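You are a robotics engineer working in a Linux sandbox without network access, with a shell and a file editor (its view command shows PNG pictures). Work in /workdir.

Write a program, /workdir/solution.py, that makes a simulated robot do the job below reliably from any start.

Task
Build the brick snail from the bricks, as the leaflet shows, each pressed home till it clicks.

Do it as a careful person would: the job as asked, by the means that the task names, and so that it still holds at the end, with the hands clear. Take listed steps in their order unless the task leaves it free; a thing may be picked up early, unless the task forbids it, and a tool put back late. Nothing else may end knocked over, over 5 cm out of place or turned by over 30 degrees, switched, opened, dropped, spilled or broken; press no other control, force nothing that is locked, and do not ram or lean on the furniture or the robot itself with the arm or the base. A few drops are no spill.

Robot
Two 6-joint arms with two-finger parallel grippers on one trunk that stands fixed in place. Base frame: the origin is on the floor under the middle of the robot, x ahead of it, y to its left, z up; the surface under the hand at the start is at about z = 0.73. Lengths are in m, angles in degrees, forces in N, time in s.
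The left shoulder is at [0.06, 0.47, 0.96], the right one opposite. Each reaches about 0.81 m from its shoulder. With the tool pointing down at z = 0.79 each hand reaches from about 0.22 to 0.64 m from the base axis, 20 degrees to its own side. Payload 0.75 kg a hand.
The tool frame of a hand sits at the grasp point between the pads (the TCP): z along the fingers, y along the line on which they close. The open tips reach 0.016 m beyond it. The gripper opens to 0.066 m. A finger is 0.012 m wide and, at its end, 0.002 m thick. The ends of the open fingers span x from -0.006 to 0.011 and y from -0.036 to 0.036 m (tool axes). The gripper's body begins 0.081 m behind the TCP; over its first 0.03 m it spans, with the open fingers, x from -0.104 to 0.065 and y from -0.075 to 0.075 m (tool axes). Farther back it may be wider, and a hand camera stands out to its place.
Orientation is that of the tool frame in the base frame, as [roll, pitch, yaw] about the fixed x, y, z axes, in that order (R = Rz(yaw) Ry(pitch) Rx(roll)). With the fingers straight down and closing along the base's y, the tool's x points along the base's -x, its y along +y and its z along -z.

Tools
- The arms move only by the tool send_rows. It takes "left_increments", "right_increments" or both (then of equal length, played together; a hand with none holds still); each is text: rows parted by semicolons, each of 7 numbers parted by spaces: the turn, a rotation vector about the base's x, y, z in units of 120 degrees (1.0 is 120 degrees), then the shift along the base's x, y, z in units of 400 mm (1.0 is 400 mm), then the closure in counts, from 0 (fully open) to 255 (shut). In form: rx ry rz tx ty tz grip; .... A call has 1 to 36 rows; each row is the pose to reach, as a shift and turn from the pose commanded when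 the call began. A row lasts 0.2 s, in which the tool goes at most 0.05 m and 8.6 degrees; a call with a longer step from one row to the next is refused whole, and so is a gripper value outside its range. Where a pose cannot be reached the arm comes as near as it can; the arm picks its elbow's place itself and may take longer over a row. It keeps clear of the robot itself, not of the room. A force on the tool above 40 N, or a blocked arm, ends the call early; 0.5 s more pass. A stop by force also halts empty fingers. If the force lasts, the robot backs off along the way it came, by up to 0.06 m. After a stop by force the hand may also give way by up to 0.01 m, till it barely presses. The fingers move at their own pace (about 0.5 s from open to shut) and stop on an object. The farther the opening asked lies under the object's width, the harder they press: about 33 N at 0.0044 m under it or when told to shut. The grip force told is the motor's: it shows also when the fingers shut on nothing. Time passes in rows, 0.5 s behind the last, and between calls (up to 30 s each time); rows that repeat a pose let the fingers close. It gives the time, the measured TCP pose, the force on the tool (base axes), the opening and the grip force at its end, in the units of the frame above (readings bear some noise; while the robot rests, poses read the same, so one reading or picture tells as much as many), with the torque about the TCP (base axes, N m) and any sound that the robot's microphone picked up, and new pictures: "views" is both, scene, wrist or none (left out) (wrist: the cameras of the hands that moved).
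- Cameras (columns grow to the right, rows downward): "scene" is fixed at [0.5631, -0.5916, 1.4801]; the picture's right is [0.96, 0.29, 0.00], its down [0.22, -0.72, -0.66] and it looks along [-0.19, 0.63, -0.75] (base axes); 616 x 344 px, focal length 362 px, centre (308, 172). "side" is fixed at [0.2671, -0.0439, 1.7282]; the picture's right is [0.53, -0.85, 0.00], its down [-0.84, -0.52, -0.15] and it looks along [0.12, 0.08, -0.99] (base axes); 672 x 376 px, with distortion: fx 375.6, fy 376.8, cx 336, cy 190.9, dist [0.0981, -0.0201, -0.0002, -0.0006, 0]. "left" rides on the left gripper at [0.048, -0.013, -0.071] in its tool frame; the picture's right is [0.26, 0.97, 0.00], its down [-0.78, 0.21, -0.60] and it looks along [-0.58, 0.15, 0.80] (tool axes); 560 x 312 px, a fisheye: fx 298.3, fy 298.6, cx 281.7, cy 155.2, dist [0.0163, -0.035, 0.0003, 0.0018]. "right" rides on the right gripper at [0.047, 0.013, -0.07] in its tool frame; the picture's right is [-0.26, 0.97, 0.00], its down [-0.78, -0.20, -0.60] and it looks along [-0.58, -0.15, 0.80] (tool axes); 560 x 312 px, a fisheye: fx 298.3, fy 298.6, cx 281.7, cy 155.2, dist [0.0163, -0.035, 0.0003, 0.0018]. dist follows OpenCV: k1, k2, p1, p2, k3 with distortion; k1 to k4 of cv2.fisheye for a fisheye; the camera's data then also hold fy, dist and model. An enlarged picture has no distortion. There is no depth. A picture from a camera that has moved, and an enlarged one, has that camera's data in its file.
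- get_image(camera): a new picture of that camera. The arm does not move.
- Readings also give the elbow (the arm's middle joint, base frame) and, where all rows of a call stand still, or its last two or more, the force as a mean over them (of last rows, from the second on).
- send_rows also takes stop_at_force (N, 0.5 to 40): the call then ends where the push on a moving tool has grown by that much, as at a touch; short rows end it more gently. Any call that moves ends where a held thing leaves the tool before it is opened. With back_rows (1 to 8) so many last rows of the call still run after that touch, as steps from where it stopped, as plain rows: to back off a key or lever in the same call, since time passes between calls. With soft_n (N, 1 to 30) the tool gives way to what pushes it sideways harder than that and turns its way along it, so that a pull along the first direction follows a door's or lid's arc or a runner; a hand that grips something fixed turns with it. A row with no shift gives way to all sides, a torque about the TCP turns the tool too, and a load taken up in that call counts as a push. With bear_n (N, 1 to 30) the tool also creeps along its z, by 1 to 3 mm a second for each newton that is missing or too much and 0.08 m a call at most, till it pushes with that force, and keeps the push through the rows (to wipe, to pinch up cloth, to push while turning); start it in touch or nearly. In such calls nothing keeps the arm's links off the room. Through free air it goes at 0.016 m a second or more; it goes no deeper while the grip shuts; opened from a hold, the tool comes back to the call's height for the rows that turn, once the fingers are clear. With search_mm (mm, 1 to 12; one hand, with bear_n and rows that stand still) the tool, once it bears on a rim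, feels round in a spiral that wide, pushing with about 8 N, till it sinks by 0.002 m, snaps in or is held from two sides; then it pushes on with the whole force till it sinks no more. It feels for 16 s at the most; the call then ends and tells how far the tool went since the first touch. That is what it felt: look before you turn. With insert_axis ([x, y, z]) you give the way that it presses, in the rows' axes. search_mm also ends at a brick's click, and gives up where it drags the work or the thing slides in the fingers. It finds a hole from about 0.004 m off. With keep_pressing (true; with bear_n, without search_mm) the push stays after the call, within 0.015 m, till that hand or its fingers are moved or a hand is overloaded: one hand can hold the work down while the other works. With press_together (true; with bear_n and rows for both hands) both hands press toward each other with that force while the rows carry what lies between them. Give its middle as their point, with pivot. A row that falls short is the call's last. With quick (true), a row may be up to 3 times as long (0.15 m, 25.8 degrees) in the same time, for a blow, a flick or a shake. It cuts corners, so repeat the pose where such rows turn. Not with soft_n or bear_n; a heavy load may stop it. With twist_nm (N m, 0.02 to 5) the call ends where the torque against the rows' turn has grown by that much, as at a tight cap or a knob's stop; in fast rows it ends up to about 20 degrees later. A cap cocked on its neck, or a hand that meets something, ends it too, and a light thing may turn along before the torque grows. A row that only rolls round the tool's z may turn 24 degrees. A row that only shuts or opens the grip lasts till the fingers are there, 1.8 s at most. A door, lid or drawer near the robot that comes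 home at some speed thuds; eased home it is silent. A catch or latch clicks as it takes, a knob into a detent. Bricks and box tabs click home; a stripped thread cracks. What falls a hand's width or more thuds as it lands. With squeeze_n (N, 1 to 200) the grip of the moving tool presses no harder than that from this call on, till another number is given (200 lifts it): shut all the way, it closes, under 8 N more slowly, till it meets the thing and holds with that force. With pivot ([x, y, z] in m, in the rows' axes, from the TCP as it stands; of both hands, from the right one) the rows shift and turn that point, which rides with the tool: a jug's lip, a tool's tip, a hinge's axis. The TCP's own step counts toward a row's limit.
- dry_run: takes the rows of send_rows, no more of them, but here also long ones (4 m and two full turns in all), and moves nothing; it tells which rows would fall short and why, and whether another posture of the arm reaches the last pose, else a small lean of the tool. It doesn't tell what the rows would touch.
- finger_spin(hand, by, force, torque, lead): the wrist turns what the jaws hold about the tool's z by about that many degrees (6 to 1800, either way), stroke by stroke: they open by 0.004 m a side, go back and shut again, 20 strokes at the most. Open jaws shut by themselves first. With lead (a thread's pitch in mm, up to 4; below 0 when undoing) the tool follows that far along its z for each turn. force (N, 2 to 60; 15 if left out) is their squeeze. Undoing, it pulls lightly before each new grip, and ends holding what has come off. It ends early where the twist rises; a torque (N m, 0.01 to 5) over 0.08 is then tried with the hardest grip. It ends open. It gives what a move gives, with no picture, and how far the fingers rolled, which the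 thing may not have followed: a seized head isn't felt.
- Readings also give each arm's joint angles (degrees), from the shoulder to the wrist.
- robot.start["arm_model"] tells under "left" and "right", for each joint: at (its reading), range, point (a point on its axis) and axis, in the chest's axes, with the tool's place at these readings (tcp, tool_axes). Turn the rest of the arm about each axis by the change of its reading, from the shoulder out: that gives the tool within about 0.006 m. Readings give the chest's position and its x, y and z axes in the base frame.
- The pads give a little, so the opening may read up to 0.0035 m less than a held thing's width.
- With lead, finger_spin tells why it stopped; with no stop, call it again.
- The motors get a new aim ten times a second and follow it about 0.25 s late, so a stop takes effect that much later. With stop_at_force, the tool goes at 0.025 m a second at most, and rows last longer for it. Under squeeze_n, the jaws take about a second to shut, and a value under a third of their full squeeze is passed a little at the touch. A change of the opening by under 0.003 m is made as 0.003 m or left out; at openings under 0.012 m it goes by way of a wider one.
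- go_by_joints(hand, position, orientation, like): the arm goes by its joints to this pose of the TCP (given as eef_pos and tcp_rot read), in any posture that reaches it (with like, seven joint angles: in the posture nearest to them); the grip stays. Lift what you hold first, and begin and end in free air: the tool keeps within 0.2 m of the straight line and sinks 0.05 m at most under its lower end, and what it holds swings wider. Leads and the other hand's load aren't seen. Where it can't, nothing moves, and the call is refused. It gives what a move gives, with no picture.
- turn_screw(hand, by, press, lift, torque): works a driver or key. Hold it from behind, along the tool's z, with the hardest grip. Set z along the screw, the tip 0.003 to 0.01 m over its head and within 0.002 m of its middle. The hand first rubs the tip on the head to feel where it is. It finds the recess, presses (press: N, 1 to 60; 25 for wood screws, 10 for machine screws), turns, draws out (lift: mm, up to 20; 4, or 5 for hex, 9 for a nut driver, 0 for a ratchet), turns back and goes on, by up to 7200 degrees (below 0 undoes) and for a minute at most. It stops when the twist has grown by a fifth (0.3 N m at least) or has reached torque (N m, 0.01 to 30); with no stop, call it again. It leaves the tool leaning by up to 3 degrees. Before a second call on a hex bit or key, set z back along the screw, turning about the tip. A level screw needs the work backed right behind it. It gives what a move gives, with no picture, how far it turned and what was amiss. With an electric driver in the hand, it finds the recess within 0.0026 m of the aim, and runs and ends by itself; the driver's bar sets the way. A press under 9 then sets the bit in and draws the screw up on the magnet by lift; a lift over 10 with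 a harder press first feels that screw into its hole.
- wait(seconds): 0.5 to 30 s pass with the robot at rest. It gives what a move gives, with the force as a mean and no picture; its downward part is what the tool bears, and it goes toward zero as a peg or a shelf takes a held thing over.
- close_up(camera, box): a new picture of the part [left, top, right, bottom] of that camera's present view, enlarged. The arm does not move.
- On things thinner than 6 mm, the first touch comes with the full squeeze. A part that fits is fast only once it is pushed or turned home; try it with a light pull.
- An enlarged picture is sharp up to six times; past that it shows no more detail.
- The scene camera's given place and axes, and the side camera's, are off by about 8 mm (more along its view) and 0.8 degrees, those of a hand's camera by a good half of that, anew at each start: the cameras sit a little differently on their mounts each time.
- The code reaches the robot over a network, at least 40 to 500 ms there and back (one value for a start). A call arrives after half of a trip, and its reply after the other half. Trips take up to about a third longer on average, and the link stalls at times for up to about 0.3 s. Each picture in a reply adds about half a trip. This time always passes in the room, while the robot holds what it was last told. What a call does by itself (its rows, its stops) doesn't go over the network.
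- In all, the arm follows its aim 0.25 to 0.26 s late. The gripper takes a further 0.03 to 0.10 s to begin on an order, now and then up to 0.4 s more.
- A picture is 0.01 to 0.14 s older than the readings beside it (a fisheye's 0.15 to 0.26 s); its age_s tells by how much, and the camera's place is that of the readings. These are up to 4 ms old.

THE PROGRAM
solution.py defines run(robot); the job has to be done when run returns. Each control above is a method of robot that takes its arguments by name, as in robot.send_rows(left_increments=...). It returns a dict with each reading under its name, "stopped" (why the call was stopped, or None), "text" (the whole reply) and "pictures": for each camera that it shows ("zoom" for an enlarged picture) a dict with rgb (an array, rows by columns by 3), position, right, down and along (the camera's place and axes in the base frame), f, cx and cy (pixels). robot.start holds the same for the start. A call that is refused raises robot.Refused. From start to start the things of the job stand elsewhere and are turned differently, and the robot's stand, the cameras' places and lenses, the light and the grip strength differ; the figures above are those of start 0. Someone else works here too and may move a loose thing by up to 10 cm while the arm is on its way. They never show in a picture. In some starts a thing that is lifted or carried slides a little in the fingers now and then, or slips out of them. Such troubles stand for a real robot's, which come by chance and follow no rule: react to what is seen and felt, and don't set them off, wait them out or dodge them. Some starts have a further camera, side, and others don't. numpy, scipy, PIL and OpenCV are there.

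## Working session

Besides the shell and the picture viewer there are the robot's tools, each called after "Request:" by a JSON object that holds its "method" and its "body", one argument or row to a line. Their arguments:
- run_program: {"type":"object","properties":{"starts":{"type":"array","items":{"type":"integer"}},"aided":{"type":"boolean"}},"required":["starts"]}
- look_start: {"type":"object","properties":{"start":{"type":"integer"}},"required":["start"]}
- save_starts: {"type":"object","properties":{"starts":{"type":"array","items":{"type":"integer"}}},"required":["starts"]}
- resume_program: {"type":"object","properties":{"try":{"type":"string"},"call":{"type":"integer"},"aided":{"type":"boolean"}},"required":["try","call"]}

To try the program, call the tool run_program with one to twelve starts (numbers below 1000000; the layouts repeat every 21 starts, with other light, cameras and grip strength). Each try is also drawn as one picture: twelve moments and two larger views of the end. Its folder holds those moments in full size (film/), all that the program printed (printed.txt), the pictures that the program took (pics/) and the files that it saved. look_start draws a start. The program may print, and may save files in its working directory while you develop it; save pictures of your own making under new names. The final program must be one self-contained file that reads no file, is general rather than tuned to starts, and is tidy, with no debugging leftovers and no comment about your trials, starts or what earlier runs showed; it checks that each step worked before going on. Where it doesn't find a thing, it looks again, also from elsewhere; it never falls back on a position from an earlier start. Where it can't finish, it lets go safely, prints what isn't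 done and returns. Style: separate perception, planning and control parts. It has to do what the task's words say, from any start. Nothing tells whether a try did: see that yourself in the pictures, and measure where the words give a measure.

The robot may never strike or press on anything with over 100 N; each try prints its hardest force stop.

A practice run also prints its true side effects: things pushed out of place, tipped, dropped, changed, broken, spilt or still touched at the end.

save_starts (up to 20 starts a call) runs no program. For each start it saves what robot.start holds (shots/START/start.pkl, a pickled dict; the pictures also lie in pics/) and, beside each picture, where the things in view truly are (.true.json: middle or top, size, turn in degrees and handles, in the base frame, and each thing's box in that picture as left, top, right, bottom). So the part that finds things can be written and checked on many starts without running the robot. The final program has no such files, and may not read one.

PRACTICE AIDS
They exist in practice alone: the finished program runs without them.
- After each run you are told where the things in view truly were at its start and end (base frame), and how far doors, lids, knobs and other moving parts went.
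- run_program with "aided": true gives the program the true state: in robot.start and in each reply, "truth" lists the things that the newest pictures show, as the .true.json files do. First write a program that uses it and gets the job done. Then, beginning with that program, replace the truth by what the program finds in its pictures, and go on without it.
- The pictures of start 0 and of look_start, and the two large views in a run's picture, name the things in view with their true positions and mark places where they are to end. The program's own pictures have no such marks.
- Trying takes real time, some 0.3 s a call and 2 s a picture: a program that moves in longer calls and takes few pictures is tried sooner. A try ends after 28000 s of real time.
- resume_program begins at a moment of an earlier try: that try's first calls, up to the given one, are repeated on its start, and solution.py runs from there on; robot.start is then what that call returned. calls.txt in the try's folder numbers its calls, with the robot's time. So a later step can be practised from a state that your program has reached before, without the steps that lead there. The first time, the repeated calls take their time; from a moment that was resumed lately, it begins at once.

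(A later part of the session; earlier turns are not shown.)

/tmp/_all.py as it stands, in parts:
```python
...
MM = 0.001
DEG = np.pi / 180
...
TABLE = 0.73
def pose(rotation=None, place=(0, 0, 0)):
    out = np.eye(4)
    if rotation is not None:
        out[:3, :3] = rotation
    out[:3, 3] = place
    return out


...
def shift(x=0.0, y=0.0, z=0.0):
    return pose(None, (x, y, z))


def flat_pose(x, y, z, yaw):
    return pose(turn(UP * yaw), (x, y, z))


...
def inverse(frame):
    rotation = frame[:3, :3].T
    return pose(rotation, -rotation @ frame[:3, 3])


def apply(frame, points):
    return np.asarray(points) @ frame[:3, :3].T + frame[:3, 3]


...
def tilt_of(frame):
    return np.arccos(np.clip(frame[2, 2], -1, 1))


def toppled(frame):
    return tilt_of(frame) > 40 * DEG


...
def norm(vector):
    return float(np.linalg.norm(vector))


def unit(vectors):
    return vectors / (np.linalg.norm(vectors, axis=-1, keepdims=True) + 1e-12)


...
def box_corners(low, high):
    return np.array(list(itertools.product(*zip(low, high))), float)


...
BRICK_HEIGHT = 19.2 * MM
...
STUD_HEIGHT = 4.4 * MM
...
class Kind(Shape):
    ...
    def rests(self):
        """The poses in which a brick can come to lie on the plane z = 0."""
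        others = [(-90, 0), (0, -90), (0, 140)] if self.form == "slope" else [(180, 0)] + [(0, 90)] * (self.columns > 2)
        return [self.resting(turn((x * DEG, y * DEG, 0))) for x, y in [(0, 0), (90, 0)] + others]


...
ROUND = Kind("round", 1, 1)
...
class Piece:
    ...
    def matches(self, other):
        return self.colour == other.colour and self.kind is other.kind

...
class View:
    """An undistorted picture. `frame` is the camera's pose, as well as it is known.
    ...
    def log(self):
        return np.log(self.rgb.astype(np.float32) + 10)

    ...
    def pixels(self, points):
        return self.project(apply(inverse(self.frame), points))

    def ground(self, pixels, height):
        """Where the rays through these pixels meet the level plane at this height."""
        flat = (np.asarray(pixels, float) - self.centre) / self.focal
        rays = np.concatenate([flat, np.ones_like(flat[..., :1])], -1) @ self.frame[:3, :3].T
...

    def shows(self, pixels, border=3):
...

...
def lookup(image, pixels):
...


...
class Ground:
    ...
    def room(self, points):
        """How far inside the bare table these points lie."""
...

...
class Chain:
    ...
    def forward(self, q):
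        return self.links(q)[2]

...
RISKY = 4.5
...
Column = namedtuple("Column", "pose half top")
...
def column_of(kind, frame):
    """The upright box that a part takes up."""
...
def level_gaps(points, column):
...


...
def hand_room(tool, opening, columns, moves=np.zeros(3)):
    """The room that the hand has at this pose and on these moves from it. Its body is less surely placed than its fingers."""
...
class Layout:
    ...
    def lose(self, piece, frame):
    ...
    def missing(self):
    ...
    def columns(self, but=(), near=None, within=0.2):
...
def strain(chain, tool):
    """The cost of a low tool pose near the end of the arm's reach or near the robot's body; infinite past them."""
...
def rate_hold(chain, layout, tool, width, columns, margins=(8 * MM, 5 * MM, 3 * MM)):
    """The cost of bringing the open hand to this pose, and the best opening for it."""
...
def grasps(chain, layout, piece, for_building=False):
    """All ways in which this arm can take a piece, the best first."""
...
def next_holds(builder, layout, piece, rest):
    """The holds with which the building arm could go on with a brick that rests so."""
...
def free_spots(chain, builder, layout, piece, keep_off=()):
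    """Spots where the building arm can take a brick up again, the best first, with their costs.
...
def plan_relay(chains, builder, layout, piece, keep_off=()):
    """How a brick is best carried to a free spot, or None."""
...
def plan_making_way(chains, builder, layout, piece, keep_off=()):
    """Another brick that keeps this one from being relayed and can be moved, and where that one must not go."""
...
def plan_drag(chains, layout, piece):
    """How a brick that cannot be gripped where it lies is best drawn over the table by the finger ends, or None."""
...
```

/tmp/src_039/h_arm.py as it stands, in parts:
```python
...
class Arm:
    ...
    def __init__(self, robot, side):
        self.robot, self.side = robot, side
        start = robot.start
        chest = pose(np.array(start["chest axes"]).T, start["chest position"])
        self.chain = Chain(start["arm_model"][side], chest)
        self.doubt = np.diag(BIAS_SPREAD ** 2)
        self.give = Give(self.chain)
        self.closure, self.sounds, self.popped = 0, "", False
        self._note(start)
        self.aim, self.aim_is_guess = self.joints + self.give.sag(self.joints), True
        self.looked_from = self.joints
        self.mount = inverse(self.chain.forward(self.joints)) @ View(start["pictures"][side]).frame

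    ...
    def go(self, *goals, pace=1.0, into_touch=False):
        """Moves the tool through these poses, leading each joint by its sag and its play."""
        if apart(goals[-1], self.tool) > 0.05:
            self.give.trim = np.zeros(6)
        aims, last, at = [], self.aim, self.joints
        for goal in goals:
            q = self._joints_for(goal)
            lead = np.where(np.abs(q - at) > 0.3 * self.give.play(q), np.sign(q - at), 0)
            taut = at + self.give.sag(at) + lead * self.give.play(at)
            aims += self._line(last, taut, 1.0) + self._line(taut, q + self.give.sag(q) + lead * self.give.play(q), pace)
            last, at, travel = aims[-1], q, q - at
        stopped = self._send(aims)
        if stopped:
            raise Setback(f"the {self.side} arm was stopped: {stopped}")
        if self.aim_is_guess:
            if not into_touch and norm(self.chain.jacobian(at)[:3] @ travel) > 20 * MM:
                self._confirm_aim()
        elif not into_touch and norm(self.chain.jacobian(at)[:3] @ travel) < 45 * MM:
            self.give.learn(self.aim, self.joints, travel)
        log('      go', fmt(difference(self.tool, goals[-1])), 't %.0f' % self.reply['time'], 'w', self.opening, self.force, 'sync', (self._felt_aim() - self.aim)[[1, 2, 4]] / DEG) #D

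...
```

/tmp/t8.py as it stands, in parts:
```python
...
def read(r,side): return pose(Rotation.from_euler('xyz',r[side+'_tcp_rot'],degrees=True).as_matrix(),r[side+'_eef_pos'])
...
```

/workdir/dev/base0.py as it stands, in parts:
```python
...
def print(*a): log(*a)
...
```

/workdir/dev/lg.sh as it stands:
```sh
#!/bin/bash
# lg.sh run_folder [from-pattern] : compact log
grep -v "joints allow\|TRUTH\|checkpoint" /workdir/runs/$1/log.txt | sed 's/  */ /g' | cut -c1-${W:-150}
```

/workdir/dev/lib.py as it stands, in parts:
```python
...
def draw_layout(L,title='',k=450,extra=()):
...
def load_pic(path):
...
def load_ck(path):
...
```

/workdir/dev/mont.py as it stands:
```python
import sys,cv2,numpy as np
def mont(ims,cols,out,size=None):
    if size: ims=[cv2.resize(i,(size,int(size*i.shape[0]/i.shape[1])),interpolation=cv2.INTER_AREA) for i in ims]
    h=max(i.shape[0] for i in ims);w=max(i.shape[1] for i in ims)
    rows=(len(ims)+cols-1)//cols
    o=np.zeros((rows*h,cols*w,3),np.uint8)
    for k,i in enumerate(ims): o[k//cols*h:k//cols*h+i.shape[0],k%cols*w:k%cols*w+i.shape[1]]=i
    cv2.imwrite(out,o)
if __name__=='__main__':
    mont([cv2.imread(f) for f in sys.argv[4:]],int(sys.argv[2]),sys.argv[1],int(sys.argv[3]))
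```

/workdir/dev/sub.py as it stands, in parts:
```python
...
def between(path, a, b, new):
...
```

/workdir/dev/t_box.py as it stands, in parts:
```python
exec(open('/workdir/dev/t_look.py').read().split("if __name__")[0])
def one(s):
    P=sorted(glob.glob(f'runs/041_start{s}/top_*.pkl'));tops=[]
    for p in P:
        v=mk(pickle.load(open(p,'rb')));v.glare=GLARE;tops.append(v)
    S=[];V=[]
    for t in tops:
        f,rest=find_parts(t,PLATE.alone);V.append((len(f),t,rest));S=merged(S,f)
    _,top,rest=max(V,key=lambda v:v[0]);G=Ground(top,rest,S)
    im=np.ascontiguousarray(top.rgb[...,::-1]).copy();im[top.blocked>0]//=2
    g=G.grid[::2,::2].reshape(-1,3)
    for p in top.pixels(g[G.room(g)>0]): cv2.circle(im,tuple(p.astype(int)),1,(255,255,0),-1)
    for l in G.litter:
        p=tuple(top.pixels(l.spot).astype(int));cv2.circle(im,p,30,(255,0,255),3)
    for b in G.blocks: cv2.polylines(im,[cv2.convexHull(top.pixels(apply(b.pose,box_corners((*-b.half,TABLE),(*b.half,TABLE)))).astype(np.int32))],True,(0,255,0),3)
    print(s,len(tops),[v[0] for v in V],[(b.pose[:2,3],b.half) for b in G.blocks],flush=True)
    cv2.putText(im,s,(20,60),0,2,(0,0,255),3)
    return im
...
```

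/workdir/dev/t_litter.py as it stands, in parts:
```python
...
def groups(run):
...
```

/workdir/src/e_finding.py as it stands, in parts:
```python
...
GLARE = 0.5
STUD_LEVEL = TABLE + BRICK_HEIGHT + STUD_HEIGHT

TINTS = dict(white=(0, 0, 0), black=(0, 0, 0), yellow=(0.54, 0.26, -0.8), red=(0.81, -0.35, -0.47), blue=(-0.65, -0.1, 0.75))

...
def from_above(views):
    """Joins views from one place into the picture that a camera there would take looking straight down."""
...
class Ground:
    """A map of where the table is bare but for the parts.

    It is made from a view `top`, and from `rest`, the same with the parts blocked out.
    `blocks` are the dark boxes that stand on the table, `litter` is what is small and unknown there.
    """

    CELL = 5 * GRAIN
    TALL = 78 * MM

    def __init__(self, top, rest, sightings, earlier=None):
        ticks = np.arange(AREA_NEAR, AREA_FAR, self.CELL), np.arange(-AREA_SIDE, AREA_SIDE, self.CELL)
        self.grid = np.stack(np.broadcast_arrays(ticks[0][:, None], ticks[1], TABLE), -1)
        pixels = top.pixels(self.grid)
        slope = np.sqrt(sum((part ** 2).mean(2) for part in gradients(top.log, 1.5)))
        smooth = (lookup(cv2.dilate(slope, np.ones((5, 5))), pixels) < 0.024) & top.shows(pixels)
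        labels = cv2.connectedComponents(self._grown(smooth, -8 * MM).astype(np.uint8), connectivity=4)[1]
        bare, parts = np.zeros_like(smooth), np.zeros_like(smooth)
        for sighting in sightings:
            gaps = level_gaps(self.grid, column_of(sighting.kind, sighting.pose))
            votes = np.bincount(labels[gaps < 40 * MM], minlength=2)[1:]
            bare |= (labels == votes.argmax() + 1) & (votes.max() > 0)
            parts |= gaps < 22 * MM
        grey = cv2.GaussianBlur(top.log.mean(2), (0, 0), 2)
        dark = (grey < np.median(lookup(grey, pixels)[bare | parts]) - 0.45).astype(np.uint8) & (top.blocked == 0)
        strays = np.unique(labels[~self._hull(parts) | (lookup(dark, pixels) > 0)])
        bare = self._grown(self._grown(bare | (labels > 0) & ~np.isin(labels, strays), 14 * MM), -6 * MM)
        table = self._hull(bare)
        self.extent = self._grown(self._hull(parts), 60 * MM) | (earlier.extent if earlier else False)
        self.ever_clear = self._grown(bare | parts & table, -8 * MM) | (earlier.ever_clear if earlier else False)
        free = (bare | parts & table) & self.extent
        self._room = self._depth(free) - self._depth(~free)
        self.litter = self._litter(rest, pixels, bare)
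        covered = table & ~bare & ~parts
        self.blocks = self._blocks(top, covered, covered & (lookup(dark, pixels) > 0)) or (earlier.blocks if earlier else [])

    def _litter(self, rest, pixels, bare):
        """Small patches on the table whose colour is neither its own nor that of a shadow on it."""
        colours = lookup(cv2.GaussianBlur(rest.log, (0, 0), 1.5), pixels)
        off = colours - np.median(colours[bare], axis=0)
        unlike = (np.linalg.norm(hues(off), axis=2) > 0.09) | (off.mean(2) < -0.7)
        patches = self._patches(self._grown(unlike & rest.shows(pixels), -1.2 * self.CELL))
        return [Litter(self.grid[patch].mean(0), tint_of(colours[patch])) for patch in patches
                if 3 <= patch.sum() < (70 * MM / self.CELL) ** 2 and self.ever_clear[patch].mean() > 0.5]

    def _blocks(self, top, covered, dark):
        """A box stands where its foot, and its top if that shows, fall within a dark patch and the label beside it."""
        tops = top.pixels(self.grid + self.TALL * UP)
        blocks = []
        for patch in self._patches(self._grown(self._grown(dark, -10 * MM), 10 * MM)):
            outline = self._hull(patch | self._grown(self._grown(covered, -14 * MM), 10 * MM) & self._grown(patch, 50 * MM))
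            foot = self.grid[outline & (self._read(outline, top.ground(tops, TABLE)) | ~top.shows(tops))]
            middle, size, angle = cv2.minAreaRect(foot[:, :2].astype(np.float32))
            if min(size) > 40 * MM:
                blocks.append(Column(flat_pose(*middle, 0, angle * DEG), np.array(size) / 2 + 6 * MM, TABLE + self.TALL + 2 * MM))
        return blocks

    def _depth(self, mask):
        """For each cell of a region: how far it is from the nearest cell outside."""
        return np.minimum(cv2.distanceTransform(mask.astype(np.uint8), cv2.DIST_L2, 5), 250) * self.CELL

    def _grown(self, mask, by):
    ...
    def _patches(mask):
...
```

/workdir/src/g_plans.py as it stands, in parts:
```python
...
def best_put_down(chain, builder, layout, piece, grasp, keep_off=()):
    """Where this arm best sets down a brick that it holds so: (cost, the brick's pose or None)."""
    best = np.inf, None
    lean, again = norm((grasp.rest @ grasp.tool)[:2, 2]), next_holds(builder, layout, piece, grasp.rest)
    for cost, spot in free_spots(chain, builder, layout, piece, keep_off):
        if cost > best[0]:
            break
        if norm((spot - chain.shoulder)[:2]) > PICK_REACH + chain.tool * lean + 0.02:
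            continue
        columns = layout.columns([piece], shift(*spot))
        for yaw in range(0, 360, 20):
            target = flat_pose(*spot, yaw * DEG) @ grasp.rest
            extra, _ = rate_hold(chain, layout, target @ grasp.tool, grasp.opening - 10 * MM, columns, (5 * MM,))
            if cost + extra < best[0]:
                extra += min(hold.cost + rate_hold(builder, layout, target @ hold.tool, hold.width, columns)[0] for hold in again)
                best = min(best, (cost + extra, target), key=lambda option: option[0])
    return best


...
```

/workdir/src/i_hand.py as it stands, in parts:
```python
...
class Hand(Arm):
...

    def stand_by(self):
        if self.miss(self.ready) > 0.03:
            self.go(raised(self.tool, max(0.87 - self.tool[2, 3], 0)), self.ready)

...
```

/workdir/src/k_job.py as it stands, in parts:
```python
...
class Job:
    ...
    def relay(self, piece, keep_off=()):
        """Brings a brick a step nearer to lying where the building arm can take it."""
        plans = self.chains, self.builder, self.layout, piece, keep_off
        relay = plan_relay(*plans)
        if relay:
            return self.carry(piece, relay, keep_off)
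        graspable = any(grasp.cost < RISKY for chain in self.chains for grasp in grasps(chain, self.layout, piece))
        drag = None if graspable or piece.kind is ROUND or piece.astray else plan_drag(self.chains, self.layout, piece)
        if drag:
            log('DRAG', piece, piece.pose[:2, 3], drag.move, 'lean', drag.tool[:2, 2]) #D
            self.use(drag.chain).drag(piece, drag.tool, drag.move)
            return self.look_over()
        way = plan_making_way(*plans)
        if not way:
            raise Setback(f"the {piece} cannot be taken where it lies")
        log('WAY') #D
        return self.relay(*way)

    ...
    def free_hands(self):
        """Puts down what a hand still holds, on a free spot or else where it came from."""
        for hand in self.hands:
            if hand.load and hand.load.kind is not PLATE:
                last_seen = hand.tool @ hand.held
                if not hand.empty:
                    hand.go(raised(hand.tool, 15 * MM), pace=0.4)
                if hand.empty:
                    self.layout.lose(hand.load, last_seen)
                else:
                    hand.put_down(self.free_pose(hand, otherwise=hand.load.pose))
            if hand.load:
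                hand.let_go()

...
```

```bash
cd /workdir && cat > /tmp/ed.py <<'EOF'
import sys;sys.path.insert(0,'/workdir')
from dev.sub import sub,between
between('src/e_finding.py','        covered = table & ~bare & ~parts','    def _litter(','''        shade = (lookup(dark, pixels) > 0) & smooth & ~parts
        self.blocks = self._blocks(top, shade, table & ~bare, top.shows(pixels)) or (earlier.blocks if earlier else [])

''')
between('src/e_finding.py','    def _blocks(self','    def _depth(','''    def _blocks(self, top, dark, covered, shown):
        """Boxes, each put where its outline takes in most of a dark patch on the table and least else."""
        blocks = []
        for patch in self._patches(self._grown(self._grown(dark, -10 * MM), 14 * MM)):
            if (patch & covered).sum() > (40 * MM / self.CELL) ** 2:
                votes = patch - 0.3 * shown - 0.7 * self.ever_clear
                spots = self.grid[::2, ::2][self._grown(patch, 30 * MM)[::2, ::2]]
                spot = max(spots, key=lambda spot: votes[self._outline(top, spot + BOX)].sum())
                log('  box?', spot, '%.2f' % (patch[self._outline(top, spot + BOX) & shown].mean()), patch[self._outline(top, spot + BOX)].sum()) #D
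                if patch[self._outline(top, spot + BOX) & shown].mean() > 0.5:
                    blocks.append(Column(shift(*spot[:2]), BOX[-1, :2] + 6 * MM, TABLE + BOX[-1, 2] + 2 * MM))
        return blocks

    def _outline(self, top, corners):
        """The cells that a convex body hides in a view from above."""
        cells = (top.ground(top.pixels(corners), TABLE) - self.grid[0, 0])[:, 1::-1] / self.CELL
        return cv2.fillConvexPoly(np.zeros(self.grid.shape[:2], np.uint8), cv2.convexHull(np.rint(cells).astype(np.int32)), 1) > 0

''')
sub('src/e_finding.py','''    TALL = 78 * MM
''','')
sub('src/e_finding.py','''STUD_LEVEL = TABLE + BRICK_HEIGHT + STUD_HEIGHT
''','''STUD_LEVEL = TABLE + BRICK_HEIGHT + STUD_HEIGHT
BOX = MM * box_corners((-52, -52, 0), (52, 52, 78))
''')
sub('dev/t_box.py',"def one(s):\n    P=sorted(glob.glob(f'runs/041_start{s}/top_*.pkl'));tops=[]\n","exec(open('/workdir/dev/t_litter.py').read().split('def model_at')[0].split('\\n',1)[1])\ndef log(*a):\n    if 'box' in a[0]: print(*a,flush=True)\ndef one(s):\n    P=sorted(glob.glob(f'runs/041_start{s}/top_*.pkl'));tops=[] if P else [from_above([View(load_pic(p)) for p in groups('runs/'+s)[0]])]\n")
EOF
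python3 /tmp/ed.py; timeout 560 python3 dev/t_box.py 17 23 24 219 32 25 28 36; ls -d runs/038*
```

```text
  box? [0.54 0.31 0.73] 0.81 2010
23 1 [15] [(array([0.54, 0.31]), array([0.058, 0.058]))]
  box? [0.484 0.422 0.73 ] 0.80 1261
17 1 [15] [(array([0.484, 0.422]), array([0.058, 0.058]))]
  box? [0.532 0.398 0.73 ] 0.82 1442
219 1 [15] [(array([0.532, 0.398]), array([0.058, 0.058]))]
  box? [0.492 0.446 0.73 ] 0.85 990
24 1 [15] [(array([0.492, 0.446]), array([0.058, 0.058]))]
  box? [0.5   0.374 0.73 ] 0.70 1042
  box? [0.796 0.054 0.73 ] 0.17 87
25 1 [15] [(array([0.5  , 0.374]), array([0.058, 0.058]))]
  box? [0.444 0.478 0.73 ] 0.93 761
32 1 [15] [(array([0.444, 0.478]), array([0.058, 0.058]))]
  box? [0.548 0.518 0.73 ] 0.65 484
28 1 [15] [(array([0.548, 0.518]), array([0.058, 0.058]))]
  box? [0.484 0.478 0.73 ] 0.70 1022
36 1 [15] [(array([0.484, 0.478]), array([0.058, 0.058]))]
runs/038_start108
runs/038_start111
runs/038_start115
runs/038_start116
runs/038_start124
runs/038_start14
runs/038_start16
runs/038_start20
```

View /tmp/m.jpg

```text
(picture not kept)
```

```bash
cd /workdir && sed -i 's/BOX\[-1, :2\] + 6 \* MM/BOX[-1, :2] + 8 * MM/' src/e_finding.py && timeout 560 python3 dev/t_box.py 038_start108 038_start111 038_start115 038_start116 038_start124 038_start14 038_start16 038_start20; for s in 108 111 115 116 124 14 16 20; do grep -m1 LOOSE runs/038_start$s/log.txt | sed 's/.*\])\] //' | cut -c1-200; done
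```

```text
  box? [0.476 0.47  0.73 ] 0.60 580
038_start108 1 [15] [(array([0.476, 0.47 ]), array([0.06, 0.06]))]
  box? [0.436 0.422 0.73 ] 0.79 1072
038_start111 1 [15] [(array([0.436, 0.422]), array([0.06, 0.06]))]
  box? [0.508 0.43  0.73 ] 0.71 719
038_start115 1 [15] [(array([0.508, 0.43 ]), array([0.06, 0.06]))]
  box? [0.452 0.478 0.73 ] 0.66 576
038_start116 1 [15] [(array([0.452, 0.478]), array([0.06, 0.06]))]
  box? [0.444 0.39  0.73 ] 0.65 785
038_start124 1 [15] [(array([0.444, 0.39 ]), array([0.06, 0.06]))]
  box? [0.5   0.374 0.73 ] 0.77 903
038_start14 1 [15] [(array([0.5  , 0.374]), array([0.06, 0.06]))]
  box? [0.444 0.318 0.73 ] 0.78 962
038_start20 1 [15] [(array([0.444, 0.318]), array([0.06, 0.06]))]
  box? [0.524 0.294 0.73 ] 0.23 299
  box? [0.54  0.318 0.73 ] 0.56 763
038_start16 1 [12] [(array([0.54 , 0.318]), array([0.06, 0.06]))]
[0.506 0.097] -102.14674978600654 [(array([0.472, 0.466]), array([0.066, 0.062]))] litter [array([0.444, 0.522])]
[ 0.377 -0.056] -79.43633791731779 [(array([0.434, 0.444]), array([0.088, 0.06 ]))] litter [array([0.608, 0.518])]
[ 0.365 -0.074] 95.30831911574471 [(array([0.496, 0.422]), array([0.066, 0.062]))] litter [array([0.508, 0.518]), array([0.684, 0.514])]
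[0.467 0.063] -120.5686440456027 [(array([0.442, 0.456]), array([0.048, 0.06 ]))] litter []
[ 0.44  -0.117] -2.7602920764968393 [(array([0.434, 0.384]), array([0.064, 0.06 ]))] litter [array([0.2  , 0.306]), array([0.648, 0.202])]
[0.423 0.11 ] -101.45569554167089 [(array([0.488, 0.372]), array([0.068, 0.062]))] litter [array([0.656, 0.482]), array([0.772, 0.35 ])]
[ 0.58  -0.107] -100.67396050639134 [(array([0.554, 0.316]), array([0.056, 0.036]))] litter [array([ 0.304, -0.27 ]), array([ 0.312, -0.09 ]), array([ 0.348, -0.35 ]), array([ 0.456, -0.238]), array([
[ 0.467 -0.117] 83.1185427672277 [(array([0.434, 0.318]), array([0.068, 0.066]))] litter [array([0.48, 0.51])]
```

View /tmp/m.jpg

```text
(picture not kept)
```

```bash
cd /workdir && cat > /tmp/ed.py <<'EOF'
import sys;sys.path.insert(0,'/workdir')
from dev.sub import sub,between
between('src/e_finding.py','        shade = (lookup(dark','    def _litter(','''        shade = (lookup(dark, pixels) > 0) & smooth & ~parts
        self.blocks = self._blocks(top, shade, table & ~bare, top.shows(pixels)) or (earlier.blocks if earlier else [])

''')
sub('src/e_finding.py','votes = patch - 0.3 * shown - 0.7 * self.ever_clear','votes = patch - 0.03 * shown - self.ever_clear')
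sub('src/e_finding.py','& shown].mean() > 0.5:','& shown].mean() > 0.4:')
sub('src/e_finding.py','takes in most of a dark patch on the table and least else.','takes in most of a dark patch and least of the bare table.')
EOF
python3 /tmp/ed.py; timeout 570 python3 dev/t_box.py 038_start108 038_start111 038_start115 038_start116 038_start124 038_start14 038_start16 038_start20 17 23 24 219 32 25 28 36 | grep -v "box?"
```

```text
038_start108 1 [15] [(array([0.476, 0.47 ]), array([0.06, 0.06]))]
038_start115 1 [15] [(array([0.508, 0.43 ]), array([0.06, 0.06]))]
038_start111 1 [15] [(array([0.436, 0.422]), array([0.06, 0.06]))]
038_start116 1 [15] [(array([0.452, 0.478]), array([0.06, 0.06]))]
038_start124 1 [15] [(array([0.444, 0.39 ]), array([0.06, 0.06]))]
038_start16 1 [12] [(array([0.54 , 0.318]), array([0.06, 0.06]))]
038_start14 1 [15] [(array([0.5  , 0.374]), array([0.06, 0.06]))]
038_start20 1 [15] [(array([0.444, 0.318]), array([0.06, 0.06]))]
17 1 [15] [(array([0.484, 0.414]), array([0.06, 0.06]))]
24 1 [15] [(array([0.492, 0.446]), array([0.06, 0.06]))]
219 1 [15] [(array([0.524, 0.39 ]), array([0.06, 0.06]))]
23 1 [15] [(array([0.54, 0.31]), array([0.06, 0.06]))]
32 1 [15] [(array([0.444, 0.47 ]), array([0.06, 0.06]))]
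28 1 [15] [(array([0.548, 0.51 ]), array([0.06, 0.06]))]
25 1 [15] [(array([0.5  , 0.374]), array([0.06, 0.06]))]
36 1 [15] [(array([0.484, 0.478]), array([0.06, 0.06]))]
```

```bash
cd /workdir && W=200 dev/lg.sh 039_start217 | grep -n -m1 -B14 -A12 "SETBACK" | cut -c1-220; grep -n "left the\|slip" runs/0*/calls.txt | head
```

```text
304-PICK yellow 2x2 slope [ 0.317 -0.015] 0.50 0.0476
305- go [ -0.4 -2.1 0.7 | -0.5 -0.2 -0.1] t 437 w 0.048 [-3.93, 7.74, 0.77] sync [-1.244 -0.09 -2.797]
306- sight slope 2 rise 0 0.80 0.93 n163 [ 8.9 -11.3 -1.6 | -0.1 -0.3 0.5]
307- pic 42 locate
308- go [ 1.1 1.4 1.1 | 0.1 -0.2 0.1] t 439 w 0.048 [-4.53, 7.44, 1.49] sync [-1.477 0.146 -2.813]
309- sight slope 2 rise 0 0.76 0.91 n147 [ 0.1 -0.6 1.3 | -0.1 0.3 -0.4]
310- pic 43 locate
311- go [ 0.5 0.7 1.5 | -0.2 -0.2 0.1] t 441 w 0.048 [-3.39, 6.38, 1.59] sync [-1.582 0.518 -2.712]
312- go [ 1.0 -0.4 1.3 | -0.3 -0.3 -0.3] t 443 w 0.048 [-3.72, 7.13, 2.17] sync [-1.306 0.126 -2.588]
313- shut 0.0304 33.0
314- go [ 0.9 -2.0 2.5 | -0.3 -0.0 0.0] t 446 w 0.0304 [1.1, -2.21, -3.71] sync [ 0.717 -0.189 1.052]
315- held 0.78 n116 [ 0.6 -0.1 -0.5 | 0.7 0.0 -0.5]
316- TEXT stopped in row 13 (left hand): the held thing left the tool; the commanded pose is now the measured one
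317- STOPPED stopped in row 13 (left hand): the held thing left the tool; the commanded pose is now the measured one [1.0, -1.6, -0.5] [-11.648 0.357 -5.347 -0.485 2.905 44.173] [-0.039 -1.319 -0.508 0.01
318:SETBACK the left arm was stopped: stopped in row 13 (left hand): the held thing left the tool; the commanded pose is now the measured one
319- confirm False [ 0.176 -2.374 -0.68 -0.114 0.1 0.209]
320- go [ 1.9 0.3 1.1 | -0.1 0.1 -0.1] t 455 w 0.01 [1.2, -1.2, -3.4] sync [ 0.75 -0.026 0.84 ]
321- go [ 0.6 0.0 0.9 | -0.1 -0.0 -0.1] t 459 w 0.066 [3.27, -4.25, -2.73] sync [ 0.743 -0.204 2.069]
322- sight plate 12 rise 0 0.84 0.90 n1691 [ -4.6 -3.6 -0.1 | -0.4 0.3 -0.0]
323- SEEK yellow 2x2 slope [0.416 0.06 0.73 ] 12 None
324- pic 44 seek
325- go [ -0.4 -0.2 0.7 | 0.1 0.1 0.1] t 475 w 0.066 [-4.59, 5.71, 0.62] sync [-1.055 -0.204 -1.926]
326- sight plate 12 rise 0 0.68 0.79 n1401 [ -0.8 6.6 1.1 | 0.6 0.2 0.0]
327- SEEK yellow 2x2 slope [0.416 0.06 0.73 ] 12 None
328- pic 45 seek
329- go [ 3.9 0.9 1.1 | 0.0 -0.6 0.1] t 488 w 0.066 [4.28, -0.93, 0.23] sync [ 0.827 -0.304 1.449]
330- go [ -1.5 -6.2 0.6 | -0.4 0.2 -0.2] t 491 w 0.066 [-1.15, -3.48, -1.18] sync [-0.613 -0.045 -0.776]
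```

```bash
cd /workdir && cat > /tmp/ed.py <<'EOF'
import sys;sys.path.insert(0,'/workdir')
from dev.sub import sub,between
sub('src/h_arm.py','''        self.looked_from = self.joints
        self.mount = inverse(''','''        self.looked_from, self.came_from = self.joints, self.chain.forward(self.joints)
        self.mount = inverse(''')
sub('src/h_arm.py','''        aims, last, at = [], self.aim, self.joints
''','''        self.came_from = self.tool
        aims, last, at = [], self.aim, self.joints
''')
sub('src/i_hand.py','''    def stand_by(self):''','''    def slip_pose(self):
        """Where the load was if it has just slipped out: the arm runs on for a moment after that."""
        back = (self.came_from - self.tool)[:3, 3]
        return shift(*unit(back) * min(norm(back) / 2, 60 * MM)) @ self.tool @ self.held

    def stand_by(self):''')
sub('src/k_job.py','last_seen = hand.tool @ hand.held','last_seen = hand.slip_pose()')
sub('src/k_job.py','''        if not way:
            raise Setback''','''        if not way:
            if piece.astray:
                self.layout.lose(piece, piece.pose)
            raise Setback''')
EOF
python3 /tmp/ed.py; cat dev/simplan.py | head -60
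```

```text
exec(open("/workdir/dev/lib.py").read());exec(open('/workdir/dev/tiles.py').read())
KINDS=[TWO,THREE,FOUR,SLOPE,ROUND,PLATE];d=pickle.load(open('/workdir/shots/0/start.pkl','rb'))
C=[Chain(d['arm_model'][s],shift(0,0,.96)) for s in('left','right')]
def get_layout(s):
    d=load_tiles(s);top=from_above([View(p) for c,p in d['fixed'] if c=='side'])
    F,F2=([Sighting(KINDS[f[0]],*f[1:]) for f in pickle.load(open(f'/tmp/F_{s}_{cam}.pkl','rb'))] for cam in('side','scene'))
    if len(F)<15: F=merged(F,F2)
    L=Layout();L.take_in(Census([f.pose for f in F if f.kind is PLATE][0],allot(F,LEAFLET,[]),Ground(top,F)));return L
if __name__=='__main__':
  for s in map(int,sys.argv[1:]) if len(sys.argv)>1 else SETS:
    t0=time.time();L=get_layout(s);site=plan_site(C,L);out=[]
    if not site: print(s,'NO SITE');continue
    b,L.plate.pose,goal=site;out.append('%s %s'%('LR'[C.index(b)],np.round(difference(goal,L.plate.pose)[[0,1,5]]/[MM,MM,DEG])))
    def relay(p,keep=()):
        plan=plan_relay(C,b,L,p,keep)
        if plan:
            c,g,tg=plan;p.pose=tg;out.append('%s%.1f@%d'%('LR'[C.index(c)],g.cost,np.arccos(-g.tool[2,2])/DEG));return True
        can=any(g.cost<RISKY for c in C for g in grasps(c,L,p))
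        dr=None if can else plan_drag(C,L,p)
        if dr: p.pose=shift(*dr.move)@p.pose;out.append('DRAG%s%s@%d'%('LR'[C.index(dr.chain)],np.round(dr.move[:2]/MM),np.arccos(-dr.tool[2,2])/DEG));return True
        w=plan_making_way(C,b,L,p,keep)
        if w: out.append('WAY');return relay(*w)
        out.append('FAIL-'+str(p)+str([len(grasps(c,L,p)) for c in C]));cv2.imwrite('/tmp/fail_%d.png'%s,draw_layout(L,str(p),900));return False
    if goal is not L.plate.pose:
        for p in in_the_way(L,goal): relay(p,sweep(L.plate.pose,goal))
        out.append('plate%d'%len(grasps(b,L,L.plate)));L.plate.pose=goal
    for place in LEAFLET:
        for k in range(5):
            o=[(building_grasp(b,L,p,place),p) for p in L.loose if p.matches(place)]
            g,p=min(o,key=lambda o:o[0].cost if o[0] else 1e9)
            if g or not relay(p): break
        out.append(('(%.1f)'%g.cost if g.cost>1.5 else '.') if g else 'NONE');L.loose.remove(p);L.built.append(place)
    print(s,s%21,' '.join(out),'%.0fs'%(time.time()-t0),flush=True)
```

```bash
cd /workdir && cat > dev/t_topple.py <<'EOF'
exec(open("/workdir/dev/lib.py").read())
CK=sorted(glob.glob('/workdir/runs/038_*/ck_*.pkl')+glob.glob('/workdir/runs/039_*/ck_*.pkl'))
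def case(seed):
    rng=np.random.default_rng(seed)
    while True:
        p=CK[rng.integers(len(CK))];C,b,L=load_ck(p)
        if b is not None and L.missing() and any(q.matches(L.missing()[0]) for q in L.loose): break
    place=L.missing()[0];piece=next(q for q in L.loose if q.matches(place));k=piece.kind
    tgt=L.plate.pose@place.pose;cols=L.columns([piece])
    for _ in range(1000):
        f=rng.uniform(0,1);xy=piece.pose[:2,3]*(1-f)+f*tgt[:2,3]+rng.normal(0,.02,2)
        R=k.rests();P=flat_pose(*xy,TABLE,rng.uniform(0,7))@R[rng.integers(1,len(R))]
        pts=apply(P,k.outline);g=min(level_gaps(pts,c).min() for c in cols)
        if g>0 and (g<.004 or rng.random()<.25) and L.ground.room(pts).min()>0: break
    piece.pose=P;return p,C,b,L,piece,g
def one(seed):
    p,C,b,L,piece,g=case(seed);out=[];t0=time.time();start=piece.pose
    def relay(q,keep=()):
        plan=plan_relay(C,b,L,q,keep)
        if plan: c,gr,tg=plan;q.pose=tg;out.append('%s%.1f>%d'%('LR'[C.index(c)],gr.cost,tilt_of(tg)/DEG));return True
        if 'plan_nudge' in globals():
            pass
        can=any(x.cost<RISKY for c in C for x in grasps(c,L,q))
        dr=None if can else DRAG(C,L,q)
        if dr: q.pose=shift(*dr.move)@q.pose;out.append('DRAG');return True
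        w=plan_making_way(C,b,L,q,keep)
        if w: out.append('WAY');return relay(*w)
        out.append('FAIL'+str([min([x.cost for x in grasps(c,L,q)],default=None) for c in C]));cv2.imwrite('/tmp/fail_%d.png'%seed,draw_layout(L,str(q)+' %d'%seed,900,[column_of(q.kind,q.pose)]));return False
    for n in range(7):
        if not toppled(piece.pose) or not relay(piece): break
    return '%d %s %s tilt %d gap %.0f: %s %s %.0fs'%(seed,p[14:-4],piece,tilt_of(start)/DEG,g/MM,' '.join(out),'ok' if not toppled(piece.pose) else 'BAD',time.time()-t0)
def DRAG(C,L,q): return None if q.kind is ROUND or q.astray else plan_drag(C,L,q)
if __name__=='__main__':
    from multiprocessing import Pool
    with Pool(2) as pool:
        for s in pool.imap(one,range(int(sys.argv[1]),int(sys.argv[2]))): print(s,flush=True)
EOF
rm -f /tmp/fail_*.png; timeout 570 python3 dev/t_topple.py 0 80 > /tmp/topple.txt; grep -c ok /tmp/topple.txt; wc -l /tmp/topple.txt; cut -c1-170 /tmp/topple.txt
```

```text
20
22 /tmp/topple.txt
0 039_start222/ck_1331.5 black round tilt 90 gap 35: L2.3>25 ok 63s
1 038_start16/ck_0864.2 yellow 2x3 brick tilt 90 gap 57: R1.9>25 ok 6s
2 039_start222/ck_0864.0 yellow 2x3 brick tilt 90 gap 63: L1.1>25 ok 11s
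3 039_start222/ck_0476.8 blue 2x4 brick tilt 180 gap 40: R0.2>90 L0.9>25 ok 11s
4 039_start215/ck_0578.6 red 2x2 slope tilt 140 gap 1: R2.7>139 R0.1>50 R0.7>0 ok 9s
5 039_start212/ck_0723.8 red 2x2 slope tilt 140 gap 83: R2.7>139 L0.2>50 R0.1>0 ok 17s
6 038_start16/ck_0497.6 yellow 2x2 brick tilt 179 gap 64: L0.1>90 R0.8>25 ok 6s
7 039_start229/ck_0463.8 red 2x3 brick tilt 90 gap 19: R1.2>25 ok 2s
8 039_start215/ck_0526.2 white 2x2 brick tilt 180 gap 37: L0.1>90 R0.9>25 ok 7s
9 038_start16/ck_0101.9 yellow 2x4 brick tilt 180 gap 22: R0.9>90 R0.8>25 ok 2s
10 039_start217/ck_0863.1 yellow 2x2 slope tilt 90 gap 8: L2.6>90 L2.3>90 L0.6>0 ok 111s
11 038_start111/ck_0789.1 black round tilt 90 gap 65: L2.1>25 ok 31s
12 039_start211/ck_1037.3 black round tilt 90 gap 60: R1.5>25 ok 9s
13 039_start223/ck_0587.9 white 2x2 brick tilt 179 gap 2: L0.9>90 R0.9>25 ok 21s
14 038_start115/ck_0291.8 red 2x3 brick tilt 180 gap 10: L0.3>90 R0.9>25 ok 8s
15 039_start215/ck_0173.9 yellow 2x4 brick tilt 90 gap 45: R1.4>25 ok 1s
16 038_start20/ck_0787.6 yellow 2x3 brick tilt 180 gap 34: L0.3>90 R1.5>25 ok 24s
17 039_start215/ck_0789.2 yellow 2x3 brick tilt 180 gap 122: L0.0>90 R1.0>25 ok 11s
18 039_start223/ck_0553.1 red 2x2 slope tilt 90 gap 21: FAIL[np.float64(0.5243883744125468), None] BAD 28s
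19 039_start211/ck_0657.0 white 2x2 brick tilt 180 gap 2: R0.1>90 R0.8>25 ok 16s
20 039_start223/ck_0553.1 red 2x2 slope tilt 90 gap 17: FAIL[np.float64(0.14985838662005327), np.float64(3.4321619712743026)] BAD 305s
21 038_start124/ck_0400.3 yellow 2x2 brick tilt 90 gap 0: R2.2>25 ok 3s
```

```bash
cd /workdir && python3 dev/mont.py /tmp/m.jpg 2 900 /tmp/fail_18.png /tmp/fail_20.png; W=400 dev/lg.sh 039_start223 | grep -n "SETBACK\|LOOSE\|SURVEY\|RELAY" | cut -c1-100; uptime
```

```text
12: SURVEY 15 15 14 of 14 True ['0.48', '0.74', '0.73', '0.71', '0.75', '0.75', '0.65', '0.67', '0.6
14: LOOSE [('yellow 2x4 brick', [0.552, -0.16]), ('yellow 2x3 brick', [0.449, -0.019]), ('red 2x3 br
148: SURVEY 12 12 11 of 11 True ['0.74', '0.73', '0.67', '0.65', '0.75', '0.70', '0.63', '0.63', '0.
150: LOOSE [('yellow 2x3 brick', [0.449, -0.019]), ('yellow 2x2 brick', [0.422, 0.082]), ('black rou
152:RELAY red 2x3 brick [0.489 0.082 0.73 ] [0. 0. 1.] left 0.30 0.0476 lean [0.174 0. ]
240:RELAY yellow 2x2 brick [0.413 0.094 0.73 ] [0. 0. 1.] left 0.09 0.0476 lean [-0. -0.087]
397:SETBACK the white 2x2 brick is not where it was seen
405: SURVEY 6 6 5 of 5 True ['0.47', '0.73', '0.66', '0.63', '0.63', '0.62']
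407: LOOSE [('yellow 2x3 brick', [0.449, -0.019]), ('black round', [0.328, 0.082]), ('black round', 
443:RELAY red 2x2 slope [0.401 0.212 0.73 ] [0. 0. 1.] left 0.06 0.0476 lean [0. 0.]
502:RELAY yellow 2x3 brick [ 0.453 -0.013 0.73 ] [0. 0. 1.] left 0.60 0.0636 lean [-0. -0.259]
554:RELAY black round [0.328 0.082 0.73 ] [0. 0. 1.] left 0.02 0.0316 lean [ 0. -0.]
597:SETBACK a brick of the model has come loose
611: SURVEY 3 3 2 of 2 True ['0.45', '0.66', '0.70']
613: LOOSE [('black round', [0.566, 0.102]), ('black round', [0.309, -0.123])] [ 0.407 -0.178] 88.29
677:RELAY black round [0.566 0.102 0.73 ] [0. 0. 1.] left 0.63 0.0316 lean [ 0.224 -0.129]
 10:20:22 up 11:34,  0 users,  load average: 1.31, 1.82, 1.92
```

View /tmp/m.jpg

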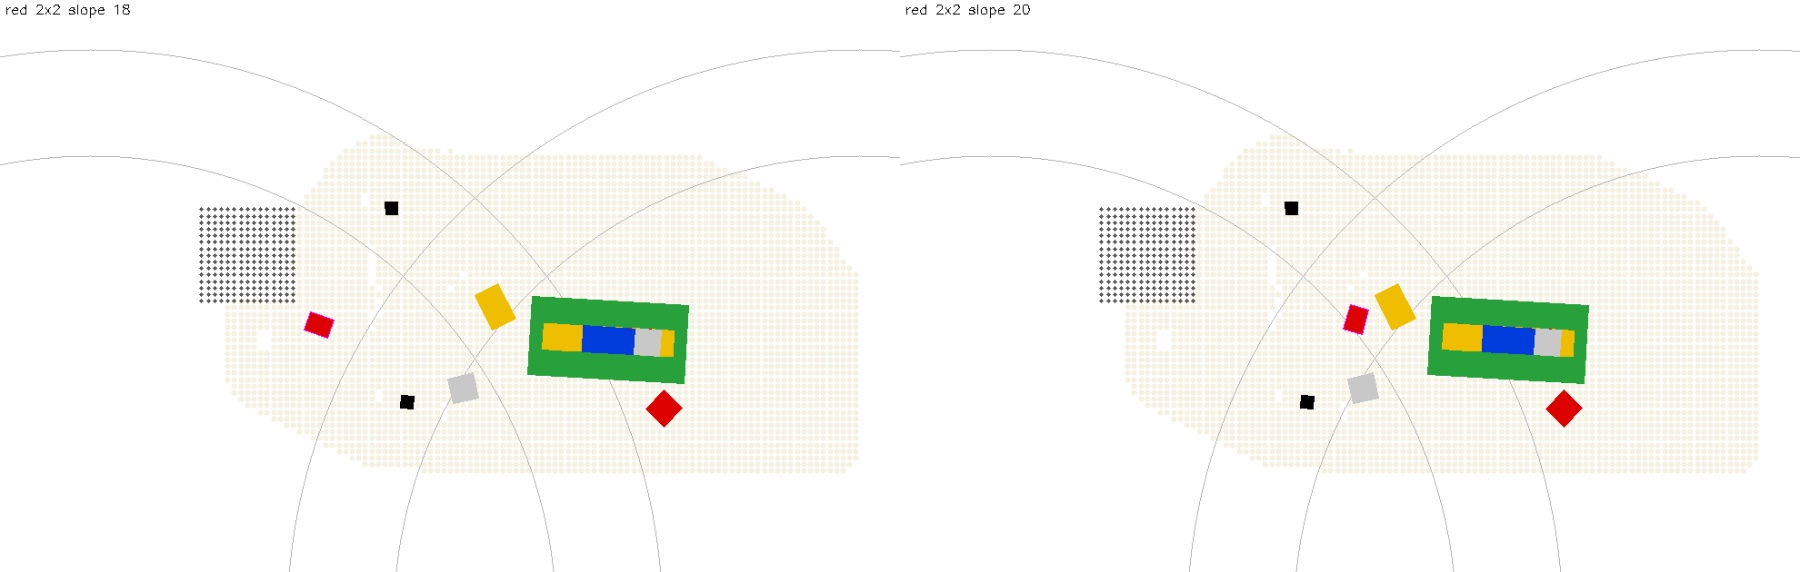

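```bash
cd /workdir && cat > /tmp/ed.py <<'EOF'
import sys;sys.path.insert(0,'/workdir')
from dev.sub import sub,between
sub('src/g_plans.py','''    """Where this arm best sets down a brick that it holds so: (cost, the brick's pose or None)."""
    best = np.inf, None
''','''    """Where this arm best sets down a brick that it holds so: (cost, the brick's pose or None).

    A brick is handed on to the building arm only once it is upright.
    """
    best, builder = (np.inf, None), chain if toppled(piece.pose) else builder
''')
EOF
python3 /tmp/ed.py; rm -f /tmp/fail_*.png; timeout 570 python3 dev/t_topple.py 0 80 > /tmp/topple.txt; grep -c ok /tmp/topple.txt; wc -l /tmp/topple.txt; cut -c1-170 /tmp/topple.txt
```

```text
20
22 /tmp/topple.txt
0 039_start222/ck_1331.5 black round tilt 90 gap 35: L2.3>25 ok 67s
1 038_start16/ck_0864.2 yellow 2x3 brick tilt 90 gap 57: R1.9>25 ok 6s
2 039_start222/ck_0864.0 yellow 2x3 brick tilt 90 gap 63: L1.1>25 ok 10s
3 039_start222/ck_0476.8 blue 2x4 brick tilt 180 gap 40: R0.2>90 R0.9>25 ok 22s
4 039_start215/ck_0578.6 red 2x2 slope tilt 140 gap 1: R2.7>139 R0.1>50 R0.7>0 ok 11s
5 039_start212/ck_0723.8 red 2x2 slope tilt 140 gap 83: R2.7>139 R0.1>50 R0.2>0 ok 20s
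6 038_start16/ck_0497.6 yellow 2x2 brick tilt 179 gap 64: L0.1>90 L0.9>25 ok 16s
7 039_start229/ck_0463.8 red 2x3 brick tilt 90 gap 19: R1.2>25 ok 3s
8 039_start215/ck_0526.2 white 2x2 brick tilt 180 gap 37: L0.1>90 L0.8>25 ok 9s
9 038_start16/ck_0101.9 yellow 2x4 brick tilt 180 gap 22: R0.9>90 R0.8>25 ok 2s
10 039_start217/ck_0863.1 yellow 2x2 slope tilt 90 gap 8: L2.6>90 L2.3>90 L0.6>0 ok 117s
11 038_start111/ck_0789.1 black round tilt 90 gap 65: L2.1>25 ok 36s
12 039_start211/ck_1037.3 black round tilt 90 gap 60: R1.5>25 ok 10s
13 039_start223/ck_0587.9 white 2x2 brick tilt 179 gap 2: L0.9>115 L0.1>25 ok 31s
14 038_start115/ck_0291.8 red 2x3 brick tilt 180 gap 10: L0.3>90 L0.9>25 ok 16s
15 039_start215/ck_0173.9 yellow 2x4 brick tilt 90 gap 45: L2.3>25 ok 2s
16 038_start20/ck_0787.6 yellow 2x3 brick tilt 180 gap 34: L0.3>90 L1.5>25 ok 20s
17 039_start215/ck_0789.2 yellow 2x3 brick tilt 180 gap 122: L0.0>90 L0.8>25 ok 12s
18 039_start223/ck_0553.1 red 2x2 slope tilt 90 gap 21: FAIL[np.float64(0.5243883744125468), None] BAD 49s
19 039_start211/ck_0657.0 white 2x2 brick tilt 180 gap 2: R0.1>90 R0.8>25 ok 17s
20 039_start223/ck_0553.1 red 2x2 slope tilt 90 gap 17: FAIL[np.float64(0.14985838662005327), np.float64(3.4321619712743026)] BAD 330s
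21 038_start124/ck_0400.3 yellow 2x2 brick tilt 90 gap 0: R2.2>25 ok 3s
```

```bash
cd /workdir && cat > /tmp/dbg18.py <<'EOF'
exec(open('/workdir/dev/t_topple.py').read().split("if __name__")[0])
p,C,b,L,piece,g=case(18);print(piece.pose[2,:3],C[0].bias/DEG,C[1].bias/DEG)
G=grasps(C[0],L,piece)
for x in G[:12]: print('%.2f'%x.cost,tilt_of(x.rest)/DEG,(x.rest@x.tool)[:3,2],(x.rest@x.tool)[:3,3],x.opening)
x=G[0];S=free_spots(C[0],C[0],L,piece);print(len(S),S[:3]);again=next_holds(C[0],L,piece,x.rest);print(len(again))
for c,spot in S[:3]:
  cols=L.columns([piece],shift(*spot))
  for yaw in range(0,360,20):
    t=flat_pose(*spot,yaw*DEG)@x.rest
    print(yaw,strain(C[0],t@x.tool),hand_room(t@x.tool,x.opening,cols),[rate_hold(C[0],L,t@h.tool,h.width,cols)[0] for h in again])
  break
EOF
python3 /tmp/dbg18.py
```

```text
[0. 1. 0.] [ 1.349  2.773 -5.335 -1.954  2.477 -1.9  ] [-2.574  0.528 -1.078  0.309  2.409 -2.337]
0.52 90.0 [ 0.    -0.79  -0.613] [0.    0.01  0.016] 0.039599999999999996
0.53 90.0 [ 0.     0.707 -0.707] [ 0.    -0.009  0.017] 0.039599999999999996
0.73 90.0 [ 0.     0.79  -0.613] [ 0.    -0.01   0.016] 0.039599999999999996
0.76 90.0 [ 0.    -0.869 -0.495] [0.    0.011 0.014] 0.039599999999999996
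0.80 90.0 [ 0.     0.613 -0.79 ] [ 0.    -0.008  0.018] 0.039599999999999996
0.83 90.0 [ 0.    -0.79  -0.613] [0.    0.013 0.018] 0.039599999999999996
0.83 90.0 [ 0.     0.707 -0.707] [ 0.    -0.011  0.019] 0.039599999999999996
0.96 90.0 [ 0.     0.869 -0.495] [ 0.    -0.011  0.014] 0.039599999999999996
0.96 90.0 [ 0.    -0.536 -0.844] [0.    0.01  0.025] 0.039599999999999996
0.98 90.0 [ 0.    -0.924 -0.383] [0.    0.012 0.013] 0.039599999999999996
1.04 90.0 [ 0.     0.79  -0.613] [ 0.    -0.013  0.018] 0.039599999999999996
1.06 90.0 [ 0.    -0.869 -0.495] [0.    0.014 0.016] 0.039599999999999996
38 [(np.float64(0.21573670548731907), array([0.38, 0.19, 0.73])), (np.float64(0.2211703917977579), array([0.38 , 0.174, 0.73 ])), (np.float64(0.2438900537566574), array([0.38 , 0.158, 0.73 ]))]
8
0 0.3341436088662776 -0.005338953705623198 [np.float64(inf), np.float64(inf), np.float64(3.4863784307403516), inf, np.float64(inf), np.float64(inf), np.float64(4.040718153959622), np.float64(inf)]
20 inf -0.005338953705623198 [np.float64(inf), np.float64(inf), np.float64(3.466010098197698), np.float64(inf), np.float64(inf), np.float64(inf), np.float64(3.234856426141651), np.float64(inf)]
40 inf -0.005338953705623198 [np.float64(inf), np.float64(inf), np.float64(3.460657284338962), np.float64(inf), np.float64(inf), np.float64(inf), np.float64(3.240209240000387), np.float64(inf)]
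60 inf -0.005338953705623198 [np.float64(inf), np.float64(inf), np.float64(3.61726535544692), np.float64(inf), np.float64(inf), np.float64(inf), np.float64(3.386932952506094), np.float64(inf)]
80 inf -0.005338953705623198 [np.float64(inf), np.float64(inf), np.float64(3.854946333736554), np.float64(inf), np.float64(inf), np.float64(inf), np.float64(inf), np.float64(inf)]
100 0.3393392831046746 -0.005338953705623198 [np.float64(inf), np.float64(inf), np.float64(4.068300144190461), np.float64(inf), np.float64(inf), np.float64(inf), np.float64(3.775713649026727), np.float64(inf)]
120 0.32084054021318975 -0.005338953705623198 [inf, inf, inf, inf, np.float64(inf), np.float64(inf), np.float64(4.579672370068161), inf]
140 0.3153067164971228 -0.005338953705623198 [inf, inf, inf, inf, np.float64(inf), np.float64(inf), np.float64(5.5140317213554635), inf]
160 0.31938260561041326 -0.005338953705623198 [inf, inf, inf, inf, np.float64(inf), np.float64(inf), np.float64(inf), inf]
180 0.41678410663646986 -0.005338953705623198 [np.float64(inf), np.float64(inf), np.float64(inf), np.float64(inf), np.float64(inf), np.float64(inf), np.float64(inf), np.float64(inf)]
200 inf -0.005338953705623198 [np.float64(inf), np.float64(inf), np.float64(inf), np.float64(inf), np.float64(inf), np.float64(inf), np.float64(inf), np.float64(inf)]
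220 inf -0.005338953705623198 [np.float64(inf), np.float64(inf), np.float64(inf), np.float64(inf), np.float64(inf), np.float64(inf), np.float64(inf), np.float64(inf)]
240 inf -0.005338953705623198 [np.float64(inf), np.float64(inf), np.float64(inf), np.float64(inf), np.float64(inf), np.float64(inf), np.float64(inf), np.float64(inf)]
260 inf -0.014756567237173024 [np.float64(inf), np.float64(inf), np.float64(inf), np.float64(inf), np.float64(inf), np.float64(inf), np.float64(inf), np.float64(inf)]
280 0.33189126429409865 -0.015119687170762503 [np.float64(inf), np.float64(inf), np.float64(inf), np.float64(inf), np.float64(inf), np.float64(inf), np.float64(3.2193018343580793), np.float64(inf)]
300 0.31018896309240757 -0.013386155030888492 [np.float64(inf), inf, inf, inf, np.float64(inf), np.float64(inf), np.float64(3.1861185981848497), np.float64(inf)]
320 0.3071111857147755 -0.013006933305563803 [inf, inf, inf, inf, inf, inf, inf, inf]
340 0.31400907942896644 -0.02030717391366004 [np.float64(inf), inf, inf, inf, np.float64(inf), np.float64(inf), np.float64(3.6649922459494526), np.float64(inf)]
```

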